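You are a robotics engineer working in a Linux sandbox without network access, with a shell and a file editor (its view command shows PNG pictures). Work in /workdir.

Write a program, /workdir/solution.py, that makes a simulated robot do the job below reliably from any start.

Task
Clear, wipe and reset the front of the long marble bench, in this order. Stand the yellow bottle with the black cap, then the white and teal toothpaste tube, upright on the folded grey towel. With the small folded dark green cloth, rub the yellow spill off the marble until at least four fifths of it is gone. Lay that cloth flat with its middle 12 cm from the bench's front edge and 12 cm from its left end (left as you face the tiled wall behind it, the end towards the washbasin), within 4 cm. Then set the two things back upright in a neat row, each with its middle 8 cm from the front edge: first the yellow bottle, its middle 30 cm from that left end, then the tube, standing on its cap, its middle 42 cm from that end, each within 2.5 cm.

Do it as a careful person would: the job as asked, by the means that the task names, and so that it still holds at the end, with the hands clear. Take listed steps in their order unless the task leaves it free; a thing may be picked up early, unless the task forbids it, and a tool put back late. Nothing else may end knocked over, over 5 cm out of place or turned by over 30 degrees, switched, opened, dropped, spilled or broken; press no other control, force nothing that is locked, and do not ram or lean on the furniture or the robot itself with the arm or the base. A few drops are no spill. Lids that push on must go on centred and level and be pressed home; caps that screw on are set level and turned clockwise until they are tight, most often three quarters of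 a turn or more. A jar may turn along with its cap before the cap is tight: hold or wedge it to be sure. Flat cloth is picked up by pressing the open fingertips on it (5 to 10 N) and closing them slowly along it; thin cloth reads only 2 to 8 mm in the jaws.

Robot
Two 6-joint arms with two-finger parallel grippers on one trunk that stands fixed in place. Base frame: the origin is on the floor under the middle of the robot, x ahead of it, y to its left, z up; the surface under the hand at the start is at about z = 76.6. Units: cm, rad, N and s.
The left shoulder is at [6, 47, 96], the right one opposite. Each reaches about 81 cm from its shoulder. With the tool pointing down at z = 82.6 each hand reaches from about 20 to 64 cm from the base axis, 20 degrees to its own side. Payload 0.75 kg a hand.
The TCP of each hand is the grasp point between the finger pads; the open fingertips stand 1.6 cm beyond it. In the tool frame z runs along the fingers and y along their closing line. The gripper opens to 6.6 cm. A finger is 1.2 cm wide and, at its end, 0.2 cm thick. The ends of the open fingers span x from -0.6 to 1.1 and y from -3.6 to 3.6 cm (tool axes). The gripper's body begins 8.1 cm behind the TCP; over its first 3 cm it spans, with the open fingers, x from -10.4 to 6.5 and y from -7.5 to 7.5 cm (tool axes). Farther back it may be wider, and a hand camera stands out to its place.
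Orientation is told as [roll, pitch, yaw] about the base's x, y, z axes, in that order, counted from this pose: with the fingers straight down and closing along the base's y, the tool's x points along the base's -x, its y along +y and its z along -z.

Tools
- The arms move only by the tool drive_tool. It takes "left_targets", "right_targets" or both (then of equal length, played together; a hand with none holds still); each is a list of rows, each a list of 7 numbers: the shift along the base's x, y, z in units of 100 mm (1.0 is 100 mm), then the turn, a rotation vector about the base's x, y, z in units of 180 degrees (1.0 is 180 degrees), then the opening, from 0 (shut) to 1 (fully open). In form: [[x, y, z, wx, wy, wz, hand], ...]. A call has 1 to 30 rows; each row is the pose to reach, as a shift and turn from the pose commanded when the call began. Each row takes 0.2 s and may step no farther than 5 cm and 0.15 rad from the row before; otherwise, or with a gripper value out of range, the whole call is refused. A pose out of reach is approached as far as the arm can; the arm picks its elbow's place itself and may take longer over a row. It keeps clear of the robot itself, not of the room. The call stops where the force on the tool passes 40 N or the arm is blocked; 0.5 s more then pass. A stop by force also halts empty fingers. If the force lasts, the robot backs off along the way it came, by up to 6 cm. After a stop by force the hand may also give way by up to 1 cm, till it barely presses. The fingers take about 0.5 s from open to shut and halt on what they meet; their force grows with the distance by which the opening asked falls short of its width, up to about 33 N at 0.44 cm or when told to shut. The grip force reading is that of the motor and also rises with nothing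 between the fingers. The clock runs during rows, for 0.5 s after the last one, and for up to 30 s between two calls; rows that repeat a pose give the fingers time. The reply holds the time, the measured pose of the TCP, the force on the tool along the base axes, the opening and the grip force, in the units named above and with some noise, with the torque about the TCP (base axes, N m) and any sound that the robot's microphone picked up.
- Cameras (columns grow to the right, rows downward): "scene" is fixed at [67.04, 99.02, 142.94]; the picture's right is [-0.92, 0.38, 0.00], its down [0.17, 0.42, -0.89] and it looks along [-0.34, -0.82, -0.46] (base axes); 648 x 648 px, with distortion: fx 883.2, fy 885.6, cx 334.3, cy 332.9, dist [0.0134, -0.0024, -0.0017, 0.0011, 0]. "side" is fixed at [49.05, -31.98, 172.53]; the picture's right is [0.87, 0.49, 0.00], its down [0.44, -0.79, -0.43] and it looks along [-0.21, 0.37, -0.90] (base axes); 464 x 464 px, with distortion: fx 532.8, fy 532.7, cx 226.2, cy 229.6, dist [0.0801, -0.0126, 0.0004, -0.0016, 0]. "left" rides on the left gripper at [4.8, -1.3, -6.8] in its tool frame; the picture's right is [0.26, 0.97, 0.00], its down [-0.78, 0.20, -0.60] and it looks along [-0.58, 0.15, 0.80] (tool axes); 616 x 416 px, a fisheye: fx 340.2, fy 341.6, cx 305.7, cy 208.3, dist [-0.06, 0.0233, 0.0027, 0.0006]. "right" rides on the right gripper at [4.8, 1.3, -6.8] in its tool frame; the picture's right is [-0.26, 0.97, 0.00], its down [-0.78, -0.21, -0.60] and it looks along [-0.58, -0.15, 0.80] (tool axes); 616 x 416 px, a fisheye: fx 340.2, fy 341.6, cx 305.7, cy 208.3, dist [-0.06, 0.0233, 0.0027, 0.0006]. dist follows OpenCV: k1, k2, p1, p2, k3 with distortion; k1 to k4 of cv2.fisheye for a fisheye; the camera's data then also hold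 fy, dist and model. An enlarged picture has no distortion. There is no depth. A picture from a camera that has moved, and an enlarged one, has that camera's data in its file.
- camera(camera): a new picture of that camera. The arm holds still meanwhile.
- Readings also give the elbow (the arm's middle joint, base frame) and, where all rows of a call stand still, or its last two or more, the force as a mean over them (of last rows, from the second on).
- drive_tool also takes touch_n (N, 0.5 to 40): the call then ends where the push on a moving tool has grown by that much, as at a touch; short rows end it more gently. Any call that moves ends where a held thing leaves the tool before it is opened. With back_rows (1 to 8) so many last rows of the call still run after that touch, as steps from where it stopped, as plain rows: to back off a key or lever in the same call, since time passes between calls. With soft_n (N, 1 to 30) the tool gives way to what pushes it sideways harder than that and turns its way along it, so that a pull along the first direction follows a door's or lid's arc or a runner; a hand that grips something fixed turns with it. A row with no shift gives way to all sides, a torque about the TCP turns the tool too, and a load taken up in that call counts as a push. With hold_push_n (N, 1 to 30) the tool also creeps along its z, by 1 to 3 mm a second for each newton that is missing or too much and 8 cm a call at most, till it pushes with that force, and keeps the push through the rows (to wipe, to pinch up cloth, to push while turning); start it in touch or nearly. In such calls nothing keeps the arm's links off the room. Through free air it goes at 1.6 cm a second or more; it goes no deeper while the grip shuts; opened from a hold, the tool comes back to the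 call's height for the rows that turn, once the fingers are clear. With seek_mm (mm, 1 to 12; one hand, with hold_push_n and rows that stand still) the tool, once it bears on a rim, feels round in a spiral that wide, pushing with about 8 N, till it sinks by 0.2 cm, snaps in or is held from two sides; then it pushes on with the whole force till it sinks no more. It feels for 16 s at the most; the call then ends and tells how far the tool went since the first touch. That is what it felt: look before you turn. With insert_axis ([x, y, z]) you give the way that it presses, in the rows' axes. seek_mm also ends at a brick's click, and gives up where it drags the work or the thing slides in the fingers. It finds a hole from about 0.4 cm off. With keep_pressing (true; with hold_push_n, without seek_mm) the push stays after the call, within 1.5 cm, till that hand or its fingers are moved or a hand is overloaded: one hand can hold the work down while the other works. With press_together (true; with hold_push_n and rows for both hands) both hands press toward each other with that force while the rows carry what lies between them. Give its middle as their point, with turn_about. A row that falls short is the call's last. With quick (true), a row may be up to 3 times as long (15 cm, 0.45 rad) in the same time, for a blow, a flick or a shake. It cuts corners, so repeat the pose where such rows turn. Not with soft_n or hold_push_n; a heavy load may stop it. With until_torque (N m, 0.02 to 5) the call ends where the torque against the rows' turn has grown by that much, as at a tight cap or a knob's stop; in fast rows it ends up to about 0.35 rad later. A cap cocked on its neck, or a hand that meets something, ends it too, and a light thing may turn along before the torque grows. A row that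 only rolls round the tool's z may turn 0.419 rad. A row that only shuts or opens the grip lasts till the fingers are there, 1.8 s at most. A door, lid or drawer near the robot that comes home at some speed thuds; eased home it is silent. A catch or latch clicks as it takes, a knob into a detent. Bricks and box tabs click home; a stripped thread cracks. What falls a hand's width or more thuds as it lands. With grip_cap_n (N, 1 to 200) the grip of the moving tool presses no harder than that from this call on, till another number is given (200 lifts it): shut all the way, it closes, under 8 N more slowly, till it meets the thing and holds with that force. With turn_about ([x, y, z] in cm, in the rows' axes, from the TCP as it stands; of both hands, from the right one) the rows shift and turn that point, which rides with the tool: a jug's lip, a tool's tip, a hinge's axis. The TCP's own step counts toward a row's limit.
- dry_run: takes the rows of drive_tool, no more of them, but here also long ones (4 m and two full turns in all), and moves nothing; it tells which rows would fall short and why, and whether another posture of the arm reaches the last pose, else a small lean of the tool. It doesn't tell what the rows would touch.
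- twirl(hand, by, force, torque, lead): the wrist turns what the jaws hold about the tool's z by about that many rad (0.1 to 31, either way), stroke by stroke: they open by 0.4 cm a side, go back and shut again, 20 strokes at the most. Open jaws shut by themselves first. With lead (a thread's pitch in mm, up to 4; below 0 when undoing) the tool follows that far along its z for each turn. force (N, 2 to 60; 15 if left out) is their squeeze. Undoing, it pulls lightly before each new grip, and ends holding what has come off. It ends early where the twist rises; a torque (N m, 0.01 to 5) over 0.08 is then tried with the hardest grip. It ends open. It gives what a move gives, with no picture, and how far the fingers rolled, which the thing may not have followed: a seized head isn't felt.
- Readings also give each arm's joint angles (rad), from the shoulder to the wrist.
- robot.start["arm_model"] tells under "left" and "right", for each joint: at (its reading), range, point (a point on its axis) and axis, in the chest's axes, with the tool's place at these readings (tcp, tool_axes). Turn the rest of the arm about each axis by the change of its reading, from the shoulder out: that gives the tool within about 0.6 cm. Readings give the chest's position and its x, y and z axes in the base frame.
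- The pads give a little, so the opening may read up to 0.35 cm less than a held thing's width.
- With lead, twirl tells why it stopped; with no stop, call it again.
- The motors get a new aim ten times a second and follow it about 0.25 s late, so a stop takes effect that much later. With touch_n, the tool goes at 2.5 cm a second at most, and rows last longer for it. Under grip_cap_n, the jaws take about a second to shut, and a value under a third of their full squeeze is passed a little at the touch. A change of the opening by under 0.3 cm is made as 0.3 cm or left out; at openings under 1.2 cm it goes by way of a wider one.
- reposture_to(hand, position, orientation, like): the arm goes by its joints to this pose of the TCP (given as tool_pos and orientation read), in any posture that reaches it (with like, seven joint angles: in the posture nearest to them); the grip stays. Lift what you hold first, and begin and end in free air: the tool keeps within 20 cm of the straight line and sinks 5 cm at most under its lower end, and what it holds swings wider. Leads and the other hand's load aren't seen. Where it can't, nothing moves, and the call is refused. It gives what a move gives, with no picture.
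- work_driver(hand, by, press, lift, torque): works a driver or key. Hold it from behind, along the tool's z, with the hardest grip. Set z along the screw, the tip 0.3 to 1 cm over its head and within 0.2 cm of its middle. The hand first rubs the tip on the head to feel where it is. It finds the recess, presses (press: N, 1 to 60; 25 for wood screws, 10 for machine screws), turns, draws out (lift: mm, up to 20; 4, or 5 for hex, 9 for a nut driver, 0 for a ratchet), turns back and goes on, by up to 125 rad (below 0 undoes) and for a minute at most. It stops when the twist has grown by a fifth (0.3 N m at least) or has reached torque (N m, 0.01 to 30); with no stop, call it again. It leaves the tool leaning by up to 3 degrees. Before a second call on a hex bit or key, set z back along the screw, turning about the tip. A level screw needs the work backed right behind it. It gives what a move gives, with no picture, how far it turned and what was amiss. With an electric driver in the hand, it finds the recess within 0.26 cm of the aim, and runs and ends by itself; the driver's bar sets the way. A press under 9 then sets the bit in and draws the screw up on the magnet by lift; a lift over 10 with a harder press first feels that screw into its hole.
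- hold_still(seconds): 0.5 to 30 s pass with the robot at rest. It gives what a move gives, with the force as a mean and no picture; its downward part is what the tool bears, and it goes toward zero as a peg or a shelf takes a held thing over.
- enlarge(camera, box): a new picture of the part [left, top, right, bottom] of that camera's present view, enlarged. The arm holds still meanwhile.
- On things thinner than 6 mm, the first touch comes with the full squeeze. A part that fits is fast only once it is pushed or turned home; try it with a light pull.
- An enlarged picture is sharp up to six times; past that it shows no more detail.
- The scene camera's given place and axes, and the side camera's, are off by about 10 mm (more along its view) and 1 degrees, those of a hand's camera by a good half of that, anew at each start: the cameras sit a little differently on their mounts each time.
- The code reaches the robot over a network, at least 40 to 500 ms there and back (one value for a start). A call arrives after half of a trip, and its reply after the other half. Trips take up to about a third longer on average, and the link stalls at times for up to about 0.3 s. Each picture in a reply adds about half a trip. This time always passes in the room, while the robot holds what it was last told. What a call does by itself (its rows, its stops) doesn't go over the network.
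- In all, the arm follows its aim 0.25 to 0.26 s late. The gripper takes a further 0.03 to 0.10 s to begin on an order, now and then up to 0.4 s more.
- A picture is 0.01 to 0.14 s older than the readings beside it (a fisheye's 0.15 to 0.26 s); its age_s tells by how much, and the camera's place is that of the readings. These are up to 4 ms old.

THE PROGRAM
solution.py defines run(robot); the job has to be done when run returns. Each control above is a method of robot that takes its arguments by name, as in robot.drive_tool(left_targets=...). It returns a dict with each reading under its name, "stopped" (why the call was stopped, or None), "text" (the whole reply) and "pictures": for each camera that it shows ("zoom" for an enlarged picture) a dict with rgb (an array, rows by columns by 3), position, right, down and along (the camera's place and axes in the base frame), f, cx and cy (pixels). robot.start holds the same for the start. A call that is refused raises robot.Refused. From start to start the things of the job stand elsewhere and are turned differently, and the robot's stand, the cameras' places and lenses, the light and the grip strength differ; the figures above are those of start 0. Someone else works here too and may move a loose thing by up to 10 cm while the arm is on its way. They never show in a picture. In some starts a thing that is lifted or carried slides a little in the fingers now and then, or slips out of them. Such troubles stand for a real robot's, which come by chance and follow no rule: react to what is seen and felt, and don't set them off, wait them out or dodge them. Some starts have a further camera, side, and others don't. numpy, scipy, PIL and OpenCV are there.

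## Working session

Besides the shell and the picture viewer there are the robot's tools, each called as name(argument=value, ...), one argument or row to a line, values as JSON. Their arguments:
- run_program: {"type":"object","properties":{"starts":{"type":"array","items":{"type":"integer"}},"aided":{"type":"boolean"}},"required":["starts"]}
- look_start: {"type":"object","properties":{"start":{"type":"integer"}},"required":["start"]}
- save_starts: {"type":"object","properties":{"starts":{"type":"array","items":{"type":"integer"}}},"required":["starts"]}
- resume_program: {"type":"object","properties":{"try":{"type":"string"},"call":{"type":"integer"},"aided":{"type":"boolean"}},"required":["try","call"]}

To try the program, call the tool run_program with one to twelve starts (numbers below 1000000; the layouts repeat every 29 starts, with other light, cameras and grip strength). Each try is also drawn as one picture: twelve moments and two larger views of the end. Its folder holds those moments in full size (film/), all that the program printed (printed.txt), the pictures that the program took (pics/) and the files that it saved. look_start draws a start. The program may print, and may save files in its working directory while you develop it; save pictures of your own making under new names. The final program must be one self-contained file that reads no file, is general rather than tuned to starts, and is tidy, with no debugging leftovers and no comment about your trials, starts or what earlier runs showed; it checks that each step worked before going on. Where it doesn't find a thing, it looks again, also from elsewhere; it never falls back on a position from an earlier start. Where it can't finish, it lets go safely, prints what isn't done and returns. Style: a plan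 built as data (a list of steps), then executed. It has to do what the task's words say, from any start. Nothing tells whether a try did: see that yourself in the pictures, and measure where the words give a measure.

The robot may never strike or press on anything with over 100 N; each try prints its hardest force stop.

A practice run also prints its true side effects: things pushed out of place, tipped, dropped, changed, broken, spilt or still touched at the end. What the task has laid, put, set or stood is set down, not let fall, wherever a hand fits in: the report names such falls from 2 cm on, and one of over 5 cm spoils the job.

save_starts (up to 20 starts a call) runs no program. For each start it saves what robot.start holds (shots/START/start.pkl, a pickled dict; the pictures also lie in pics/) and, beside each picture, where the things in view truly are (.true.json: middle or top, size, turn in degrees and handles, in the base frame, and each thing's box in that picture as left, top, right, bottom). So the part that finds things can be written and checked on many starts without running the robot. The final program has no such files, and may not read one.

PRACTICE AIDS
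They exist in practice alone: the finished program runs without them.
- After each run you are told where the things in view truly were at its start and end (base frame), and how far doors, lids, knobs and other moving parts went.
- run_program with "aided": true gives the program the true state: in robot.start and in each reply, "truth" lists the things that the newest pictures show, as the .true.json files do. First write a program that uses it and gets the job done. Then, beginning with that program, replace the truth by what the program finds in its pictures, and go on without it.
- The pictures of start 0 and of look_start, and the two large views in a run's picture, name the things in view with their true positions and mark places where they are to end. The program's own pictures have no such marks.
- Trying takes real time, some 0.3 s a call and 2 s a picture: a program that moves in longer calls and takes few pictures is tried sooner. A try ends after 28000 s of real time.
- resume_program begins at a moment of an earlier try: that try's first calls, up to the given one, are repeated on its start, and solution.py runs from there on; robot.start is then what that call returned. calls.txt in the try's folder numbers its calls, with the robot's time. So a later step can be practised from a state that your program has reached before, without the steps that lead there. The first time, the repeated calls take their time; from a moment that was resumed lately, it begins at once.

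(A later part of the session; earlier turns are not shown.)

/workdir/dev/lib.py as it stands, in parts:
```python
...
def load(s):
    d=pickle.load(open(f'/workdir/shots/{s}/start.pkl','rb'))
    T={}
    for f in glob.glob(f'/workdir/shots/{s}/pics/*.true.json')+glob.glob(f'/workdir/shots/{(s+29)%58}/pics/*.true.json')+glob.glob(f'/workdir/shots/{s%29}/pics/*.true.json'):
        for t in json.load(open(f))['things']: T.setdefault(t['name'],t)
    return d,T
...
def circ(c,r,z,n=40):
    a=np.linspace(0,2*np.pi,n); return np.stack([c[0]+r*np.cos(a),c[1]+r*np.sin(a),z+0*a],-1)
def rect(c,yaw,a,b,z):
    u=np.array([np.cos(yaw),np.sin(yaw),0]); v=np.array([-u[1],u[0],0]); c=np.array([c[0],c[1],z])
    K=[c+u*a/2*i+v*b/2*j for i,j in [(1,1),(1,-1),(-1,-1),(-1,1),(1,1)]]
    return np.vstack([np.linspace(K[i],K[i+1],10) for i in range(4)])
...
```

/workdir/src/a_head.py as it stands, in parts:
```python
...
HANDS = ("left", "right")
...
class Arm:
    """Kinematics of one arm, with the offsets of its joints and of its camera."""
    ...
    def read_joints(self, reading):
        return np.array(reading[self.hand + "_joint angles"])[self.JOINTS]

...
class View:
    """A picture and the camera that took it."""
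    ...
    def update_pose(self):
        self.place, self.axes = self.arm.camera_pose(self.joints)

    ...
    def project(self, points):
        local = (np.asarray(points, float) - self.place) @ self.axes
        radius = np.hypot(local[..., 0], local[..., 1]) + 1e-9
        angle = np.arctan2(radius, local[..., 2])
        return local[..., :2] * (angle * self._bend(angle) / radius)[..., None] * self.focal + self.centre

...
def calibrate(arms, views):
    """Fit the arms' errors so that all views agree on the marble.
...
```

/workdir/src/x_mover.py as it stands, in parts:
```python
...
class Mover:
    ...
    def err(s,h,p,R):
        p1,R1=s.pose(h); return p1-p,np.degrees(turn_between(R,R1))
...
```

run_program(
  starts=[1,2,3,4,5,7],
  aided=true,
)

```text
start 1: the program ran to its end; ended at 85 s after 62 calls; force stops 0; side effects: folded cloth was laid on the spill, not wiped over it; picture: runs/004_start1/film.png
truly, at the start (base frame, cm): hand wash bottle middle [43.0, 22.0, 85.0], turned 0.0 degrees; folded hand towel middle [37.9, -22.5, 79.3], turned -108.0 degrees; toothpaste tube middle [43.0, 4.0, 84.8], turned 0.0 degrees; folded cleaning cloth middle [56.0, 4.0, 77.6], turned 0.0 degrees; front of the bench top [41.0, -25.0, 76.6], turned 0.0 degrees; bottle cap middle [43.0, 22.0, 93.0], turned 0.0 degrees; bar of soap middle [63.0, 33.0, 79.0], turned -90.0 degrees; soap dish middle [63.0, 33.0, 77.8], turned -90.0 degrees; top left drawer middle [50.1, 18.4, 62.8], slid to 0.0 (shut 0.0, open 42.0)
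truly, at the end (base frame, cm): hand wash bottle middle [43.0, 22.0, 85.0], turned 0.0 degrees; folded hand towel middle [37.9, -22.5, 79.3], turned -108.0 degrees; toothpaste tube middle [43.0, 4.0, 84.8], turned 0.0 degrees; folded cleaning cloth middle [56.0, 4.0, 77.6], turned 0.0 degrees; bottle cap middle [43.0, 22.0, 93.0], turned 0.0 degrees
truly, parts that move: top left drawer slides from 0 (shut) to 420 (open) mm: 0 at the start, 0 to 0 on the way, 0 at the end; top centre drawer slides from 0 (shut) to 420 (open) mm: 0 at the start, 0 to 0 on the way, 0 at the end
6  0.17] F [12.8, 11.3, 7.7] 
r 3 27.1 [ 36 -15 106] err [-0.04 -0.03  0.06] [-0.05 -0.06  0.12] F [12.1, 11.4, 6.9] 
r 0 32.2 [ 30 -12 108] err [-0.1  -0.17  0.39] [-3.28  0.24 -0.35] F [-3.0, -6.2, -4.6] 
r 1 33.3 [ 30 -12 108] err [-0.08  0.38 -0.64] [-0.81  0.64  0.2 ] F [9.6, 15.5, 9.1] 
r 2 34.5 [ 30 -12 108] err [-0.02 -0.06  0.02] [-0.17  0.06 -0.1 ] F [10.8, 15.3, 8.7] 
r 0 38.3 [ 42 -25 103] err [-0.42 -0.23  1.2 ] [ 1.16  2.48 -0.78] F [-14.1, -8.2, -7.0] 
r 1 39.4 [ 42 -25 103] err [ 0.19 -0.08  0.19] [0.03 0.04 0.34] F [2.7, 1.3, 7.0] 
r 2 40.5 [ 42 -25 103] err [ 0.09 -0.1  -0.06] [-0.18  0.17 -0.25] F [1.0, -0.1, 4.6] 
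r 0 43.6 [ 26 -20 102] err [ 0.05  0.05 -0.62] [-1.67  0.15 -0.32] F [6.7, 10.1, 3.1] 
r 1 44.6 [ 26 -20 102] err [-0.06  0.05  0.08] [-0.26 -0.36  0.1 ] F [4.0, 10.1, 3.6] 
r 0 47.2 [ 30 -18 110] err [-0.07  0.01  0.32] [ 1.28  0.38 -0.51] F [-10.3, -10.4, -9.5] 
r 1 48.3 [ 30 -18 110] err [ 0.17 -0.03  0.08] [-0.1   0.32 -0.35] F [-9.1, -11.3, -8.6] 
r 2 49.5 [ 30 -18 110] err [ 0.09  0.06 -0.24] [-0.27  0.31 -0.14] F [5.4, 6.9, 6.6] 
r 3 50.5 [ 30 -18 110] err [ 0.04  0.05 -0.23] [-0.35  0.38 -0.08] F [-3.4, -6.3, -8.2] 
r 0 53.3 [ 28 -38 108] err [0.01 0.01 0.42] [-0.07 -0.12  0.69] F [8.9, 5.4, 7.3] 
r 1 54.4 [ 28 -38 108] err [-0.06 -0.07  0.17] [ 0.15 -0.34 -0.05] F [8.5, 3.9, 7.0] 
r 2 55.5 [ 28 -38 108] err [-0.12  0.   -0.01] [ 0.1  -0.23 -0.22] F [7.3, 2.2, 6.8] 
l 0 57.8 [ 26  30 112] err [-0.15  0.17 -0.04] [ 0.54 -0.69 -0.23] F [-7.9, 7.3, -9.7] 
l 0 60.6 [ 30  24 103] err [ 0.28 -0.04  0.36] [-0.02  0.42  0.34] F [0.8, 0.0, 6.1] 
l 0 62.7 [ 32  14 102] err [-0.    0.14 -0.04] [ 0.19 -0.21 -0.45] F [2.1, 1.4, 6.5] 
l 0 64.9 [ 32   2 103] err [-0.09 -0.04 -0.73] [0.4  0.09 0.43] F [-8.9, 15.2, -6.9] 
l 0 67.8 [ 38  24 106] err [ 0.34 -0.64 -0.67] [ 0.2   1.93 -0.44] F [13.2, -10.3, 4.1] 
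l 0 72.8 [ 30  10 108] err [-0.32  0.53  0.95] [ 2.35  0.39 -0.03] F [-9.3, 15.5, -11.3] 
l 0 76.7 [ 42  25 103] err [-0.3  -0.14  0.26] [-0.11  1.25  0.39] F [-2.5, 0.3, 3.6] 
l 0 79.7 [ 26  20 102] err [ 0.18  0.04 -0.55] [1.71 0.69 0.32] F [7.1, -12.0, 3.8] 
l 0 82.4 [ 30  18 110] err [ 0.02 -0.06  0.42] [-1.27  0.2   0.38] F [-11.0, 12.4, -10.7] 
l 0 85.0 [ 28  36 108] err [ 0.14 -0.19  0.04] [ 0.45  0.65 -0.34] F [9.1, -5.1, 6.6] 
(np.float64(0.1523768526270322), 3862)
left [-0.34 -0.1  -0.05  0.73 -0.54  2.04  0.03  0.04  0.13 -0.72 -0.18 -0.06]
right [ 0.52 -0.45  0.71 -0.94 -2.49  2.08 -0.42  0.79  0.01  0.41 -0.04 -0.1 ]

start 2: the program ran to its end; ended at 83 s after 65 calls; force stops 0; side effects: folded cloth was laid on the spill, not wiped over it; picture: runs/004_start2/film.png
truly, at the start (base frame, cm): hand wash bottle middle [37.4, 18.1, 85.0], turned -112.0 degrees; folded hand towel middle [35.2, -26.8, 79.3], turned -138.0 degrees; toothpaste tube middle [36.1, -2.7, 84.8], turned -143.0 degrees; folded cleaning cloth middle [50.3, -2.7, 77.6], turned 180.0 degrees; front of the bench top [36.0, -30.0, 76.6], turned 0.0 degrees; bottle cap middle [37.4, 18.1, 93.0], turned -112.0 degrees; bar of soap middle [58.0, 28.0, 79.0], turned -90.0 degrees; soap dish middle [58.0, 28.0, 77.8], turned -90.0 degrees
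truly, at the end (base frame, cm): hand wash bottle middle [37.4, 18.1, 85.0], turned -112.0 degrees; folded hand towel middle [35.2, -26.8, 79.3], turned -138.0 degrees; toothpaste tube middle [36.1, -2.7, 84.8], turned -143.0 degrees; folded cleaning cloth middle [50.3, -2.7, 77.6], turned 180.0 degrees; front of the bench top [36.0, -30.0, 76.6], turned 0.0 degrees; bottle cap middle [37.4, 18.1, 93.0], turned -112.0 degrees; bar of soap middle [58.0, 28.0, 79.0], turned -90.0 degrees; soap dish middle [58.0, 28.0, 77.8], turned -90.0 degrees; lid middle [60.0, -24.0, 81.4], turned -90.0 degrees
truly, parts that move: top centre drawer slides from 0 (shut) to 420 (open) mm: 0 at the start, 0 to 0 on the way, 0 at the end; top left drawer slides from 0 (shut) to 420 (open) mm: 0 at the start, 0 to 0 on the way, 0 at the end; soap pump slides from 0 (shut) to 13 (open) mm: -0 at the start, -0 to -0 on the way, -0 at the end
.4, 16.5, 8.5] 
r 0 32.4 [ 30 -12 108] err [-0.31 -0.3   0.51] [-3.65  0.76 -0.04] F [-6.5, -10.2, -10.2] 
r 1 33.4 [ 30 -12 108] err [ 0.04  0.42 -0.44] [-0.77  0.12 -0.15] F [13.1, 20.0, 9.1] 
r 2 34.5 [ 30 -12 108] err [ 0.06  0.12 -0.07] [-0.09  0.21 -0.14] F [12.6, 19.4, 8.8] 
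r 3 35.5 [ 30 -12 108] err [ 0.01 -0.09  0.04] [ 0.34 -0.08  0.14] F [13.1, 18.3, 9.4] 
r 0 39.1 [ 42 -25 103] err [-0.28 -0.38  1.18] [ 0.75  2.46 -0.6 ] F [-18.0, -10.7, -9.9] 
r 1 40.1 [ 42 -25 103] err [ 0.29 -0.09  0.02] [0.34 0.15 0.37] F [8.0, 4.9, 7.5] 
r 2 41.1 [ 42 -25 103] err [ 0.04  0.03 -0.4 ] [-0.12  0.29 -0.09] F [11.5, 7.5, 7.7] 
r 3 42.2 [ 42 -25 103] err [-0.04  0.08 -0.39] [-0.19  0.38  0.01] F [5.8, 3.4, 0.3] 
r 0 45.1 [ 26 -20 102] err [-0.07 -0.01  0.27] [-2.02 -0.26 -0.63] F [7.8, 13.6, 4.8] 
r 1 46.1 [ 26 -20 102] err [-0.07  0.09  0.17] [-0.17 -0.55 -0.35] F [4.9, 14.7, 4.0] 
r 2 47.1 [ 26 -20 102] err [-0.1   0.03 -0.08] [-0.1   0.05  0.11] F [5.4, 14.0, 4.2] 
r 0 49.6 [ 30 -18 110] err [-0.03 -0.28  0.46] [ 1.14  0.67 -0.72] F [-12.4, -14.2, -12.3] 
r 1 50.6 [ 30 -18 110] err [ 0.05 -0.15  0.11] [ 0.09  0.22 -0.07] F [-8.9, -11.4, -7.1] 
r 2 51.6 [ 30 -18 110] err [ 0.02  0.05 -0.09] [-0.07  0.21  0.19] F [-6.0, -9.3, -4.9] 
r 0 54.1 [ 28 -38 108] err [ 0.06  0.38 -0.09] [-0.63  0.46  0.15] F [11.3, 6.1, 7.8] 
r 1 55.1 [ 28 -38 108] err [ 0.07 -0.08 -0.07] [-0.01 -0.27 -0.4 ] F [11.0, 6.2, 7.3] 
l 0 57.2 [ 26  30 112] err [ 0.    0.2  -0.02] [ 0.67 -0.67 -0.16] F [-8.1, 5.2, -10.2] 
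l 0 59.8 [ 30  24 103] err [-0.04  0.04  0.47] [-0.22  0.5   0.08] F [1.7, -0.7, 6.2] 
l 0 61.7 [ 32  14 102] err [-0.08 -0.14 -0.25] [-0.03  0.33 -0.02] F [0.6, 1.0, 5.7] 
l 0 63.6 [ 32   2 103] err [ 0.03  0.33 -0.59] [ 0.33 -0.13 -0.06] F [-8.9, 15.2, -6.7] 
l 0 66.2 [ 38  24 106] err [ 0.28 -0.72 -0.49] [-0.04  1.59 -0.15] F [14.7, -10.5, 4.2] 
l 0 71.1 [ 30  10 108] err [-0.21  0.45  0.67] [ 2.09  0.36 -0.18] F [-10.7, 16.7, -11.4] 
l 0 74.8 [ 42  25 103] err [-0.1  -0.12  0.48] [0.14 0.96 0.21] F [0.7, -1.5, 5.4] 
l 0 77.6 [ 26  20 102] err [ 0.14 -0.1  -0.7 ] [1.11 0.22 0.11] F [7.2, -11.0, 4.0] 
l 0 80.1 [ 30  18 110] err [-0.19  0.23  0.31] [-0.94  0.16  0.48] F [-11.2, 12.6, -11.1] 
l 0 82.6 [ 28  36 108] err [ 0.29 -0.22 -0.06] [ 0.32  0.9  -0.07] F [9.6, -6.1, 6.5] 
(np.float64(0.1513466707055138), 3852)
left [ 0.23  0.36 -0.38  0.04 -0.69  3.21 -0.03 -0.41 -0.36  0.23  0.15 -0.02]
right [-0.31  0.53 -0.56 -0.27  0.59  2.11  0.41  0.31 -0.53 -0.43 -0.16  0.02]

start 3: the program ran to its end; ended at 91 s after 61 calls; force stops 0; side effects: folded cloth was laid on the spill, not wiped over it; picture: runs/004_start3/film.png
truly, at the start (base frame, cm): hand wash bottle middle [36.5, 18.6, 85.0], turned -22.0 degrees; folded hand towel middle [33.1, -20.2, 79.3], turned -7.0 degrees; toothpaste tube middle [36.4, -1.2, 84.8], turned 105.0 degrees; folded cleaning cloth middle [51.2, 1.6, 77.6], turned 91.0 degrees; bottle cap middle [36.5, 18.6, 93.0], turned -22.0 degrees; bar of soap middle [58.0, 28.0, 79.0], turned -90.0 degrees; soap dish middle [58.0, 28.0, 77.8], turned -90.0 degrees; lid middle [60.0, -24.0, 81.4], turned -90.0 degrees; face cream jar middle [60.0, -24.0, 79.1], turned -90.0 degrees; open tin of marble wax middle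 [67.5, 22.5, 78.1], turned -90.0 degrees; lid of the wax tin middle [64.0, 0.0, 77.0], turned 0.0 degrees; top left drawer middle [45.1, 13.4, 62.8], slid to 0.0 (shut 0.0, open 42.0); rinsing beaker middle [70.0, 12.0, 81.0], turned 0.0 degrees; basin plug middle [71.0, 32.0, 78.1], turned 0.0 degrees
truly, at the end (base frame, cm): hand wash bottle middle [36.5, 18.6, 85.0], turned -22.0 degrees; folded hand towel middle [33.1, -20.2, 79.3], turned -7.0 degrees; toothpaste tube middle [36.4, -1.2, 84.8], turned 105.0 degrees; folded cleaning cloth middle [51.2, 1.6, 77.6], turned 91.0 degrees; front of the bench top [36.0, -30.0, 76.6], turned 0.0 degrees; bottle cap middle [36.5, 18.6, 93.0], turned -22.0 degrees; bar of soap middle [58.0, 28.0, 79.0], turned -90.0 degrees; soap dish middle [58.0, 28.0, 77.8], turned -90.0 degrees; lid middle [60.0, -24.0, 81.4], turned -90.0 degrees
truly, parts that move: top left drawer slides from 0 (shut) to 420 (open) mm: 0 at the start, 0 to 0 on the way, 0 at the end; top centre drawer slides from 0 (shut) to 420 (open) mm: 0 at the start, 0 to 0 on the way, 0 at the end; soap pump slides from 0 (shut) to 13 (open) mm: -0 at the start, -0 to -0 on the way, -0 at the end
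[-0.11  0.15 -0.03] F [10.1, 15.8, 6.1] 
r 0 35.2 [ 42 -25 103] err [-0.39 -0.26  1.15] [ 0.77  2.83 -0.22] F [-17.0, -9.5, -8.1] 
r 1 36.4 [ 42 -25 103] err [ 0.34 -0.1  -0.11] [0.08 0.13 0.03] F [6.5, 4.3, 5.2] 
r 2 37.6 [ 42 -25 103] err [ 0.05 -0.04 -0.44] [-0.3   0.59 -0.07] F [10.9, 5.9, 5.9] 
r 3 38.8 [ 42 -25 103] err [ 0.08  0.03 -0.54] [-0.3   0.38  0.02] F [10.9, 6.4, 1.7] 
r 0 42.1 [ 26 -20 102] err [0.11 0.24 0.42] [-2.07 -0.69 -0.7 ] F [7.0, 11.6, 4.8] 
r 1 43.3 [ 26 -20 102] err [-0.23 -0.03  0.18] [-0.05 -0.31  0.  ] F [5.0, 12.6, 4.5] 
r 2 44.5 [ 26 -20 102] err [-0.17 -0.07  0.03] [ 0.06 -0.25 -0.04] F [4.2, 11.1, 3.2] 
r 3 45.7 [ 26 -20 102] err [-0.14 -0.21 -0.1 ] [ 0.06  0.33 -0.04] F [0.8, 3.7, -0.3] 
r 0 48.6 [ 30 -18 110] err [0.16 0.12 0.47] [ 0.82  0.19 -0.81] F [-11.5, -11.8, -10.0] 
r 1 49.8 [ 30 -18 110] err [0.17 0.14 0.11] [0.32 0.03 0.05] F [4.0, 4.6, 8.0] 
r 2 51.0 [ 30 -18 110] err [ 0.11  0.07 -0.33] [-0.08  0.35 -0.01] F [6.5, 7.0, 7.6] 
r 3 52.3 [ 30 -18 110] err [-0.   -0.04 -0.3 ] [-0.54  0.51  0.07] F [1.8, 1.4, -0.5] 
r 0 55.2 [ 28 -38 108] err [-0.01 -0.27  0.55] [ 0.07 -0.18  0.18] F [9.2, 4.4, 6.5] 
r 1 56.4 [ 28 -38 108] err [ 0.07 -0.06  0.19] [ 0.1  -0.54  0.23] F [8.6, 1.8, 7.7] 
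r 2 57.5 [ 28 -38 108] err [-0.01 -0.02  0.18] [ 0.21 -0.5  -0.45] F [5.5, 0.6, 4.6] 
r 3 58.7 [ 28 -38 108] err [-0.06  0.06  0.15] [ 0.19 -0.45 -0.22] F [3.0, -0.3, 1.5] 
l 0 61.2 [ 26  30 112] err [-0.03  0.35 -0.04] [ 0.29 -0.59 -0.31] F [-9.0, 7.6, -11.4] 
l 0 64.3 [ 30  24 103] err [ 0.06 -0.32  0.46] [-0.25  0.19  0.38] F [1.5, -0.2, 7.1] 
l 0 66.6 [ 32  14 102] err [-0.12  0.09 -0.05] [-0.09  0.13 -0.42] F [2.0, -0.4, 7.2] 
l 0 69.1 [ 32   2 103] err [ 0.03  0.24 -0.74] [0.64 0.21 0.49] F [-10.9, 18.0, -7.7] 
l 0 72.1 [ 38  24 106] err [ 0.37 -1.01 -0.74] [ 0.12  1.9  -0.44] F [13.6, -11.2, 3.7] 
l 0 77.4 [ 30  10 108] err [-0.27  0.8   0.9 ] [ 2.33  0.53 -0.06] F [-10.1, 17.9, -11.5] 
l 0 81.6 [ 42  25 103] err [-0.17 -0.08  0.54] [-0.34  0.87  0.27] F [3.3, -2.9, 7.6] 
l 0 84.8 [ 26  20 102] err [ 0.18 -0.05 -0.8 ] [1.82 0.96 0.14] F [7.3, -13.4, 4.8] 
l 0 87.7 [ 30  18 110] err [-0.21 -0.01  0.3 ] [-1.27 -0.06  0.68] F [-12.0, 13.7, -13.2] 
l 0 90.6 [ 28  36 108] err [ 0.13 -0.19  0.23] [ 0.27  0.93 -0.19] F [11.7, -7.0, 8.1] 
(np.float64(0.17176956724371223), 3921)
left [-0.4  -0.11  0.29 -0.01  1.63 -0.07  1.07 -0.08 -0.56 -0.05 -0.23 -0.03]
right [-0.72 -0.49  0.12  2.8   1.06  0.88  0.95  0.02 -0.68  0.04  0.14  0.07]

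start 4: the program ran to its end; ended at 81 s after 58 calls; force stops 0; side effects: folded cloth was laid on the spill, not wiped over it; picture: runs/004_start4/film.png
truly, at the start (base frame, cm): hand wash bottle middle [36.7, 22.3, 85.0], turned -84.0 degrees; folded hand towel middle [36.4, -18.7, 79.3], turned -85.0 degrees; toothpaste tube middle [38.0, 4.0, 84.8], turned 0.0 degrees; folded cleaning cloth middle [51.0, 4.0, 77.6], turned 0.0 degrees; front of the bench top [36.0, -25.0, 76.6], turned 0.0 degrees; bottle cap middle [36.7, 22.3, 93.0], turned -84.0 degrees; bar of soap middle [58.0, 33.0, 79.0], turned -90.0 degrees; soap dish middle [58.0, 33.0, 77.8], turned -90.0 degrees; open tin of marble wax middle [67.5, 27.5, 78.1], turned -90.0 degrees; rinsing beaker middle [70.0, 17.0, 81.0], turned 0.0 degrees; basin plug middle [71.0, 37.0, 78.1], turned 0.0 degrees; lid of the wax tin middle [64.0, 5.0, 77.0], turned 0.0 degrees; top left drawer middle [45.1, 18.4, 62.8], slid to 0.0 (shut 0.0, open 42.0); lid middle [60.0, -19.0, 81.4], turned -90.0 degrees; soap pump middle [83.8, 33.0, 91.9], slid to -0.0 (shut 0.0, open 1.3); face cream jar middle [60.0, -19.0, 79.1], turned -90.0 degrees
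truly, at the end (base frame, cm): hand wash bottle middle [36.7, 22.3, 85.0], turned -84.0 degrees; folded hand towel middle [36.4, -18.7, 79.3], turned -85.0 degrees; toothpaste tube middle [38.0, 4.0, 84.8], turned 0.0 degrees; folded cleaning cloth middle [51.0, 4.0, 77.6], turned 0.0 degrees; front of the bench top [36.0, -25.0, 76.6], turned 0.0 degrees; bottle cap middle [36.7, 22.3, 93.0], turned -84.0 degrees; bar of soap middle [58.0, 33.0, 79.0], turned -90.0 degrees; soap dish middle [58.0, 33.0, 77.8], turned -90.0 degrees
truly, parts that move: top left drawer slides from 0 (shut) to 420 (open) mm: 0 at the start, 0 to 0 on the way, 0 at the end; soap pump slides from 0 (shut) to 13 (open) mm: -0 at the start, -0 to -0 on the way, -0 at the end; top centre drawer slides from 0 (shut) to 420 (open) mm: 0 at the start, 0 to 0 on the way, 0 at the end
[-9.7, -17.1, -7.3] 
r 0 22.9 [ 36 -15 106] err [-0.02  0.48 -1.28] [-0.69  2.52  0.42] F [-1.9, -0.4, -8.3] 
r 1 24.0 [ 36 -15 106] err [ 0.12 -0.03  0.11] [-0.26  0.3   0.19] F [12.7, 12.1, 3.6] 
r 2 25.1 [ 36 -15 106] err [ 0.16 -0.07  0.24] [ 0.35 -0.81 -0.31] F [8.5, 9.3, 1.8] 
r 3 26.2 [ 36 -15 106] err [-0.   -0.11  0.24] [ 0.05 -0.54 -0.14] F [0.8, -0.6, -4.5] 
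r 0 31.3 [ 30 -12 108] err [-0.06 -0.    0.13] [-3.14  0.16  0.41] F [-4.8, -9.0, -9.7] 
r 1 32.4 [ 30 -12 108] err [-0.08  0.34 -0.39] [-0.99  0.48  0.12] F [11.9, 18.4, 9.2] 
r 2 33.5 [ 30 -12 108] err [-0.01  0.02  0.  ] [ 0.35 -0.09 -0.3 ] F [12.3, 18.5, 7.9] 
r 0 37.4 [ 42 -25 103] err [-0.38 -0.38  1.18] [ 1.17  2.68 -0.28] F [-16.7, -10.3, -8.5] 
r 1 38.4 [ 42 -25 103] err [ 0.15 -0.13  0.2 ] [0.12 0.09 0.12] F [4.8, 1.8, 6.6] 
r 2 39.5 [ 42 -25 103] err [ 0.05  0.   -0.09] [-0.05 -0.04 -0.22] F [5.0, 2.4, 6.3] 
r 0 42.6 [ 26 -20 102] err [ 0.04  0.23 -0.53] [-1.96  0.36 -0.28] F [7.2, 13.2, 4.0] 
r 1 43.7 [ 26 -20 102] err [-0.1   0.03  0.03] [-0.06 -0.37 -0.11] F [5.7, 11.4, 3.3] 
r 0 46.3 [ 30 -18 110] err [-0.16 -0.21  0.49] [ 1.34  0.27 -0.57] F [-11.8, -12.9, -12.4] 
r 1 47.4 [ 30 -18 110] err [ 0.11 -0.07  0.01] [-0.06  0.29 -0.34] F [-11.1, -13.5, -11.3] 
r 0 50.0 [ 28 -38 108] err [ 0.28  0.19 -0.15] [-0.42  1.04  0.3 ] F [11.0, 5.5, 8.0] 
r 1 51.1 [ 28 -38 108] err [-0.07 -0.01  0.06] [-0.    0.03  0.19] F [10.7, 6.0, 7.9] 
l 0 53.4 [ 26  30 112] err [-0.05  0.26 -0.11] [ 0.67 -0.67 -0.16] F [-8.4, 8.0, -8.6] 
l 0 56.2 [ 30  24 103] err [ 0.07 -0.12  0.47] [-0.21  0.58  0.24] F [1.0, 0.2, 7.0] 
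l 0 58.3 [ 32  14 102] err [-0.03  0.18 -0.19] [ 0.47  0.15 -0.25] F [0.0, 1.0, 4.3] 
l 0 60.5 [ 32   2 103] err [-0.08  0.01 -0.52] [0.02 0.22 0.35] F [-8.7, 17.2, -7.6] 
l 0 63.3 [ 38  24 106] err [ 0.32 -0.69 -0.74] [-0.08  1.83 -0.33] F [13.8, -11.5, 3.5] 
l 0 68.4 [ 30  10 108] err [-0.12  0.55  0.81] [ 2.68  0.62 -0.03] F [-2.2, 5.6, 0.0] 
l 0 72.3 [ 42  25 103] err [-0.29 -0.28  0.41] [-0.56  1.2   0.37] F [2.9, -3.8, 6.2] 
l 0 75.3 [ 26  20 102] err [ 0.36  0.02 -0.59] [1.61 0.53 0.01] F [7.0, -10.4, 3.5] 
l 0 78.0 [ 30  18 110] err [-0.3   0.16  0.33] [-1.13  0.29  0.37] F [-11.4, 12.1, -10.4] 
l 0 80.6 [ 28  36 108] err [ 0.24 -0.22 -0.02] [ 0.58  0.89 -0.06] F [8.9, -7.4, 6.8] 
(np.float64(0.14398730738443116), 3870)
left [ 0.61  0.59 -0.21 -2.21 -0.84 -4.39  0.87  0.07 -0.21 -0.42 -0.03  0.07]
right [ 0.18  0.19 -0.28 -0.95 -0.12 -1.99  0.11  0.41 -0.1  -0.03  0.23 -0.12]

start 5: the program ran to its end; ended at 93 s after 58 calls; force stops 0; side effects: folded cloth was laid on the spill, not wiped over it; picture: runs/004_start5/film.png
truly, at the start (base frame, cm): hand wash bottle middle [39.2, 22.6, 85.0], turned 146.0 degrees; folded hand towel middle [35.6, -19.6, 79.3], turned 16.0 degrees; toothpaste tube middle [38.4, 2.1, 84.8], turned 67.0 degrees; folded cleaning cloth middle [51.0, 4.0, 77.6], turned 0.0 degrees; front of the bench top [36.0, -25.0, 76.6], turned 0.0 degrees; bottle cap middle [39.2, 22.6, 93.0], turned 146.0 degrees; lid middle [60.0, -19.0, 81.4], turned -90.0 degrees; face cream jar middle [60.0, -19.0, 79.1], turned -90.0 degrees; lid of the wax tin middle [64.0, 5.0, 77.0], turned 0.0 degrees; bar of soap middle [58.0, 33.0, 79.0], turned -90.0 degrees; soap dish middle [58.0, 33.0, 77.8], turned -90.0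 degrees
truly, at the end (base frame, cm): hand wash bottle middle [39.2, 22.6, 85.0], turned 146.0 degrees; folded hand towel middle [35.6, -19.6, 79.3], turned 16.0 degrees; toothpaste tube middle [38.4, 2.1, 84.8], turned 67.0 degrees; folded cleaning cloth middle [51.0, 4.0, 77.6], turned 0.0 degrees; bottle cap middle [39.2, 22.6, 93.0], turned 146.0 degrees; bar of soap middle [58.0, 33.0, 79.0], turned -90.0 degrees; soap dish middle [58.0, 33.0, 77.8], turned -90.0 degrees
truly, parts that move: top centre drawer slides from 0 (shut) to 420 (open) mm: 0 at the start, 0 to 0 on the way, 0 at the end; top left drawer slides from 0 (shut) to 420 (open) mm: 0 at the start, 0 to 0 on the way, 0 at the end; soap pump slides from 0 (shut) to 13 (open) mm: -0 at the start, -0 to -0 on the way, -0 at the end
] F [-3.3, -1.7, -10.1] 
r 1 26.6 [ 36 -15 106] err [0.13 0.13 0.34] [0.47 0.   0.22] F [11.5, 12.4, 4.4] 
r 2 27.8 [ 36 -15 106] err [ 0.06 -0.09  0.09] [ 0.11 -0.05  0.19] F [15.7, 15.8, 8.9] 
r 0 33.3 [ 30 -12 108] err [-0.08 -0.26  0.81] [-3.35  0.59  0.13] F [-9.0, -15.2, -12.1] 
r 1 34.5 [ 30 -12 108] err [ 0.04  0.42 -0.64] [-1.24  0.44 -0.14] F [11.7, 18.9, 9.5] 
r 2 35.8 [ 30 -12 108] err [-0.02 -0.03 -0.05] [ 0.17 -0.03 -0.2 ] F [12.2, 18.9, 10.3] 
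r 0 40.0 [ 42 -25 103] err [-0.21 -0.46  0.91] [ 0.83  2.72 -0.63] F [-18.6, -10.9, -9.3] 
r 1 41.3 [ 42 -25 103] err [ 0.21  0.08 -0.01] [0.24 0.27 0.47] F [8.3, 4.9, 7.6] 
r 2 42.5 [ 42 -25 103] err [-0.02  0.12 -0.23] [-0.54  0.26  0.03] F [10.7, 6.8, 6.8] 
r 3 43.8 [ 42 -25 103] err [-0.02  0.09 -0.38] [-0.62  0.28  0.05] F [12.0, 8.2, 4.6] 
r 0 47.2 [ 26 -20 102] err [-0.03 -0.11  0.41] [-1.62 -1.15 -0.99] F [7.6, 12.4, 5.3] 
r 1 48.5 [ 26 -20 102] err [-0.07  0.    0.  ] [ 0.08 -0.11 -0.07] F [5.2, 13.1, 5.2] 
r 0 51.6 [ 30 -18 110] err [-0.11 -0.16  0.13] [ 0.81  0.44 -0.39] F [-12.0, -14.3, -13.2] 
r 1 52.9 [ 30 -18 110] err [0.14 0.   0.05] [ 0.43  0.44 -0.22] F [-12.9, -14.8, -13.2] 
r 2 54.1 [ 30 -18 110] err [ 0.09 -0.06  0.09] [-0.32 -0.11  0.07] F [-8.2, -11.1, -10.1] 
r 0 57.2 [ 28 -38 108] err [-0.23  0.16  0.06] [-0.27  0.36  0.41] F [9.9, 6.1, 9.8] 
r 1 58.4 [ 28 -38 108] err [-0.03 -0.    0.  ] [ 0.07  0.13 -0.09] F [7.8, 4.2, 6.5] 
l 0 61.1 [ 26  30 112] err [-0.03  0.07  0.19] [ 0.43 -1.04 -0.28] F [-8.0, 7.1, -9.4] 
l 0 64.3 [ 30  24 103] err [0.07 0.07 0.14] [0.16 0.64 0.35] F [0.4, -0.4, 5.7] 
l 0 66.8 [ 32  14 102] err [-0.01  0.06 -0.15] [ 0.11  0.07 -0.29] F [1.1, 0.9, 5.2] 
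l 0 69.5 [ 32   2 103] err [ 0.08  0.08 -0.5 ] [ 0.13 -0.08  0.24] F [-9.4, 15.5, -5.6] 
l 0 72.7 [ 38  24 106] err [ 0.35 -0.49 -1.  ] [ 0.22  1.76 -0.08] F [13.2, -11.1, 3.1] 
l 0 78.2 [ 30  10 108] err [-0.44  0.17  0.98] [ 2.23  0.57 -0.25] F [-8.6, 16.3, -10.9] 
l 0 82.5 [ 42  25 103] err [-0.17 -0.32  0.69] [-0.32  0.89  0.49] F [1.0, -1.6, 6.9] 
l 0 86.0 [ 26  20 102] err [ 0.14  0.4  -0.92] [1.8  0.87 0.  ] F [7.5, -11.0, 3.8] 
l 0 89.0 [ 30  18 110] err [-0.02 -0.01  0.56] [-1.44  0.04  0.49] F [-10.4, 11.4, -9.4] 
l 0 92.1 [ 28  36 108] err [ 0.15 -0.49 -0.16] [ 0.68  1.05 -0.17] F [9.4, -5.5, 6.2] 
(np.float64(0.16382231980878825), 3938)
left [-0.53  0.43 -0.42  0.47  0.3   1.29  0.19  0.04  0.07  0.27  0.58 -0.05]
right [-0.95  0.07 -0.25  2.7  -0.38 -3.99  0.67  0.15 -0.75  0.52 -0.1  -0.11]

start 7: the program ran to its end; ended at 77 s after 61 calls; force stops 0; side effects: folded cloth was laid on the spill, not wiped over it; picture: runs/004_start7/film.png
truly, at the start (base frame, cm): hand wash bottle middle [43.9, 18.9, 85.0], turned -131.0 degrees; folded hand towel middle [38.4, -25.4, 79.3], turned -162.0 degrees; toothpaste tube middle [43.0, -1.0, 84.8], turned 0.0 degrees; folded cleaning cloth middle [56.0, -1.0, 77.6], turned 0.0 degrees; front of the bench top [41.0, -30.0, 76.6], turned 0.0 degrees; bottle cap middle [43.9, 18.9, 93.0], turned -131.0 degrees; bar of soap middle [63.0, 28.0, 79.0], turned -90.0 degrees; soap dish middle [63.0, 28.0, 77.8], turned -90.0 degrees; top left drawer middle [50.1, 13.4, 62.8], slid to 0.0 (shut 0.0, open 42.0)
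truly, at the end (base frame, cm): hand wash bottle middle [43.9, 18.9, 85.0], turned -131.0 degrees; folded hand towel middle [38.4, -25.4, 79.3], turned -162.0 degrees; toothpaste tube middle [43.0, -1.0, 84.8], turned 0.0 degrees; folded cleaning cloth middle [56.0, -1.0, 77.6], turned 0.0 degrees; front of the bench top [41.0, -30.0, 76.6], turned 0.0 degrees; bottle cap middle [43.9, 18.9, 93.0], turned -131.0 degrees
truly, parts that move: top left drawer slides from 0 (shut) to 420 (open) mm: 0 at the start, 0 to 0 on the way, 0 at the end; top centre drawer slides from 0 (shut) to 420 (open) mm: 0 at the start, 0 to 0 on the way, 0 at the end
.12 -0.29 -0.  ] F [4.9, 2.9, -2.1] 
r 0 28.1 [ 30 -12 108] err [-0.13  0.06  0.41] [-3.45  0.63  0.03] F [-4.9, -8.6, -7.9] 
r 1 29.1 [ 30 -12 108] err [-0.05  0.38 -0.38] [-0.51  0.09 -0.01] F [10.6, 17.3, 7.9] 
r 2 30.1 [ 30 -12 108] err [ 0.06  0.11 -0.14] [-0.21  0.23  0.08] F [5.7, 10.3, 1.2] 
r 3 31.1 [ 30 -12 108] err [ 0.03 -0.09  0.22] [ 0.22 -0.07 -0.03] F [9.8, 15.8, 7.7] 
r 0 34.7 [ 42 -25 103] err [-0.23 -0.5   0.78] [ 0.94  2.61 -0.43] F [-15.1, -8.6, -7.8] 
r 1 35.7 [ 42 -25 103] err [ 0.22 -0.15 -0.18] [0.14 0.19 0.18] F [7.1, 4.4, 5.7] 
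r 2 36.6 [ 42 -25 103] err [ 0.05  0.08 -0.16] [-0.2   0.03  0.12] F [-1.2, -1.6, -1.8] 
r 3 37.6 [ 42 -25 103] err [ 0.01  0.05 -0.16] [-0.29  0.06 -0.29] F [10.5, 7.0, 4.6] 
r 0 40.4 [ 26 -20 102] err [-0.14 -0.05  0.31] [-1.97 -0.24 -0.32] F [7.4, 10.4, 3.9] 
r 1 41.4 [ 26 -20 102] err [-0.12  0.17 -0.03] [ 0.07 -0.35 -0.21] F [4.9, 12.0, 3.3] 
r 2 42.4 [ 26 -20 102] err [ 0.01  0.01 -0.07] [0.06 0.18 0.12] F [2.0, 8.8, 1.5] 
r 0 44.8 [ 30 -18 110] err [-0.14 -0.12  0.32] [ 1.05  0.3  -0.77] F [-10.0, -11.6, -9.4] 
r 1 45.8 [ 30 -18 110] err [ 0.15 -0.17  0.1 ] [ 0.06  0.09 -0.26] F [-8.6, -11.1, -6.8] 
r 2 46.8 [ 30 -18 110] err [0.01 0.07 0.09] [0.11 0.06 0.2 ] F [-9.6, -12.1, -8.8] 
r 0 49.2 [ 28 -38 108] err [0.05 0.28 0.01] [-0.41  0.55  0.23] F [8.7, 5.0, 6.5] 
r 1 50.2 [ 28 -38 108] err [ 0.06 -0.1  -0.08] [-0.05 -0.17  0.12] F [9.0, 4.9, 5.1] 
l 0 52.2 [ 26  30 112] err [-0.06  0.01  0.02] [ 0.55 -0.69 -0.31] F [-8.3, 7.4, -12.5] 
l 0 54.7 [ 30  24 103] err [-0.02  0.12  0.43] [-0.55  0.04  0.36] F [1.7, -1.1, 8.4] 
l 0 56.5 [ 32  14 102] err [-0.03  0.    0.08] [ 0.09  0.09 -0.68] F [2.2, -0.6, 7.2] 
l 0 58.5 [ 32   2 103] err [ 0.19  0.33 -0.79] [0.87 0.45 0.32] F [-10.2, 16.6, -7.8] 
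l 0 61.1 [ 38  24 106] err [ 0.12 -0.76 -0.73] [-0.28  2.05 -0.34] F [11.2, -9.4, 1.7] 
l 0 65.9 [ 30  10 108] err [0.09 0.59 0.9 ] [2.52 0.67 0.05] F [-11.8, 19.3, -13.3] 
l 0 69.5 [ 42  25 103] err [-0.45 -0.31  0.53] [-0.39  1.02  0.2 ] F [4.9, -3.6, 7.6] 
l 0 72.3 [ 26  20 102] err [ 0.32 -0.   -0.58] [1.48 0.81 0.47] F [7.3, -12.2, 5.3] 
l 0 74.7 [ 30  18 110] err [-0.12  0.19  0.09] [-1.15  0.05  0.25] F [-12.5, 13.2, -12.4] 
l 0 77.1 [ 28  36 108] err [ 0.15 -0.12 -0.02] [ 0.34  0.7  -0.13] F [10.5, -6.9, 8.7] 
(np.float64(0.1507181922442867), 3809)
left [-0.75 -0.45  0.42  3.01  0.78  3.4  -0.02  0.83  0.65 -0.   -0.15 -0.24]
right [ 0.27  0.4  -0.3  -1.58  1.95 -0.66  0.42  0.54 -0.74 -0.42 -0.63 -0.09]
```

```bash
cd /workdir; (for s in 1 3; do python3 dev/ba.py runs/004_start$s >/dev/null; python3 dev/fit.py runs/004_start$s | tail -16 > dev/o$s.txt; done &  for s in 4 5; do python3 dev/ba.py runs/004_start$s > /dev/null; python3 dev/fit.py runs/004_start$s | tail -16 > dev/o$s.txt; done; wait); grep -h -A1 "^\[" dev/o[1345].txt | grep -v '^--' | paste - - ; cat dev/o3.txt
```

```text
['joint', 'tool']	  res pos [0.04 0.05 0.06] deg [0.07 0.08 0.04]
['joint', 'tool', 'sag']	  res pos [0.04 0.05 0.04] deg [0.07 0.07 0.03]
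['joint', 'tool', 'baserot']	  res pos [0.04 0.05 0.05] deg [0.05 0.06 0.04]
['joint', 'tool', 'fric']	  res pos [0.04 0.05 0.06] deg [0.07 0.07 0.04]
['joint', 'tool']	  res pos [0.06 0.08 0.05] deg [0.07 0.07 0.05]
['joint', 'tool', 'sag']	  res pos [0.06 0.07 0.04] deg [0.06 0.05 0.05]
['joint', 'tool', 'baserot']	  res pos [0.06 0.07 0.05] deg [0.06 0.05 0.06]
['joint', 'tool', 'fric']	  res pos [0.06 0.07 0.04] deg [0.07 0.08 0.06]
['joint', 'tool']	  res pos [0.05 0.06 0.06] deg [0.07 0.05 0.06]
['joint', 'tool', 'sag']	  res pos [0.05 0.06 0.06] deg [0.07 0.05 0.06]
['joint', 'tool', 'baserot']	  res pos [0.05 0.06 0.06] deg [0.06 0.06 0.05]
['joint', 'tool', 'fric']	  res pos [0.05 0.06 0.06] deg [0.07 0.06 0.06]
['joint', 'tool']	  res pos [0.05 0.07 0.04] deg [0.07 0.04 0.04]
['joint', 'tool', 'sag']	  res pos [0.05 0.06 0.04] deg [0.07 0.03 0.04]
['joint', 'tool', 'baserot']	  res pos [0.04 0.06 0.04] deg [0.06 0.05 0.03]
['joint', 'tool', 'fric']	  res pos [0.05 0.06 0.04] deg [0.07 0.05 0.04]
['joint', 'tool']
  res pos [0.06 0.08 0.05] deg [0.07 0.07 0.05]
  L [-0.24  0.03  0.38  0.11  1.46 -0.13  0.88  0.09 -0.67 -0.05 -0.3   0.05]
  R [-1.   -0.56  0.64  3.16  0.78  0.54  0.88  0.11 -0.69  0.06  0.    0.2 ] [ 0.74 -0.11  0.41 -1.23]
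['joint', 'tool', 'sag']
  res pos [0.06 0.07 0.04] deg [0.06 0.05 0.05]
  L [-0.27  0.28  0.21  0.11  1.41 -0.16  0.87  0.1  -0.71 -0.03 -0.3   0.06 -0.03  0.03 -0.28]
  R [-1.05 -0.27  1.8   3.16  0.72  0.51  0.89  0.1  -0.73  0.05 -0.02  0.18 -0.03 -0.3   0.06] [ 0.68 -0.1   0.41 -1.22]
['joint', 'tool', 'baserot']
  res pos [0.06 0.07 0.05] deg [0.06 0.05 0.06]
  L [-0.15  0.08  0.25 -0.21  1.69 -0.12  0.9   0.09 -0.7  -0.12 -0.27  0.04 -0.41  0.14  0.12]
  R [-0.91 -0.53  0.55  2.88  0.78  0.56  0.89  0.11 -0.71  0.12 -0.03  0.2   0.18  0.31 -0.  ] [ 0.7  -0.14  0.36 -1.32]
['joint', 'tool', 'fric']
  res pos [0.06 0.07 0.04] deg [0.07 0.08 0.06]
  L [-0.26  0.06  0.32  0.11  1.48 -0.13  0.88  0.08 -0.68 -0.04 -0.28  0.05 -0.05  0.01 -0.    0.03  0.01]
  R [-1.04 -0.5   0.55  3.19  0.9   0.48  0.86  0.1  -0.65  0.05 -0.03  0.17  0.19 -0.15  0.02  0.25 -0.01] [ 0.71 -0.09  0.39 -1.26]
```

```bash
cd /workdir; cat > dev/off.py <<'E'
import sys,os,pickle,time,json,glob
sys.path.insert(0,'/workdir/dev')
import numpy as np
np.set_printoptions(precision=2,suppress=True,linewidth=190)
_src=''.join(open(f).read() for f in sorted(glob.glob('/workdir/src/[a-m]_*.py')))
open('/workdir/dev/core_gen.py','w').write(_src)
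from core_gen import *
import lib
def loadrun(run,cal=True,ncal=None):
    log=pickle.load(open(run+'/log.pkl','rb')); st=log[0][2]
    arms={h:Arm(st,h) for h in HANDS}; views=[]
    if os.path.exists(run+'/err.pkl'):
        for h,e in pickle.load(open(run+'/err.pkl','rb')).items(): arms[h].errors=e
        cal=False
    elif os.path.exists(run+'/extra.pkl') and 'errors' in pickle.load(open(run+'/extra.pkl','rb')):
        for h,e in pickle.load(open(run+'/extra.pkl','rb'))['errors'].items(): arms[h].errors=e
        cal=False
    for i,(n,k,o) in enumerate(log):
        if 'left_tool_pos' in o: last=o
        for h,p in o.get('pictures',{}).items():
            if h in HANDS:
                v=View(p,arms[h],arms[h].read_joints(last)); v.i=i; v.width=last[h+'_width']; v.truth={t['name']:t for t in o.get('truth',[])}; views.append(v)
    if cal:
        print(calibrate(arms,views[:ncal])); pickle.dump({h:arms[h].errors for h in HANDS},open(run+'/err.pkl','wb'))
        for v in views: v.update_pose()
    return log,arms,views
def truth(run): return lib.load(int(run.split('start')[-1].strip('/'))%29)[1]
def crop(v,P,half,out=300,draws=()):
    c=v.project(np.array(P,float)); s=out/(2*half)
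    M=np.array([[s,0,out/2-s*c[0]],[0,s,out/2-s*c[1]]])
    im=cv2.warpAffine(v.rgb[:,:,::-1].copy(),M,(out,out),flags=cv2.INTER_CUBIC)
    for Q,col in draws:
        uv=v.project(Q)@M[:,:2].T+M[:,2]; cv2.polylines(im,[np.round(uv*16).astype(np.int32)],False,col,1,cv2.LINE_AA,4)
    return im
def mont(ims,cols,name='/workdir/dev/m.png'):
    ims=list(ims)
    while len(ims)%cols: ims.append(ims[0]*0)
    cv2.imwrite(name,np.vstack([np.hstack(ims[i:i+cols]) for i in range(0,len(ims),cols)]))
E
cat > dev/t3.py <<'E'
from off import *
for s in sys.argv[1:]: loadrun(f'/workdir/runs/004_start{s}')
E
cd dev; python3 t3.py 1 2 3 & python3 t3.py 4 5 7; wait
cat > t4.py <<'E'
from off import *
from lib import circ,rect
ims=[]
for s,ids in [(3,[4,5,13,15,20]),(5,[4,5,13,14,20])]:
    run=f'/workdir/runs/004_start{s}'; log,arms,views=loadrun(run); T=truth(run)
    b=T['hand wash bottle']['centre']; t=T['toothpaste tube']; c=t['centre']
    D=[(circ(b,2.4,76.6),(255,0,0)),(circ(b,1.25,93.7),(255,0,255)),(circ(c,1.5,76.6),(255,0,0)),(rect(c,np.radians(t['yaw']),5.6,0.1,93.1),(255,0,255))]
    for P in (b,c):
        vs=sorted([v for v in views if all(20<u[0]<596 and 5<u[1]<400 for u in v.project([[P[0],P[1],77],[P[0],P[1],93]]))],key=lambda v:np.linalg.norm(v.place-P))[:5]
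        ims+=[crop(v,P,4200/np.linalg.norm(v.place-P),320,D) for v in vs]
mont(ims,5)
E
python3 t4.py
```

```text
(np.float64(0.14305022321476418), 3903)
(np.float64(0.16340678558202898), 3949)
(np.float64(0.15231108628393025), 3815)
(np.float64(0.15275308895772355), 3856)
(np.float64(0.1539348568391754), 3891)
(np.float64(0.17178151022221505), 3911)
```

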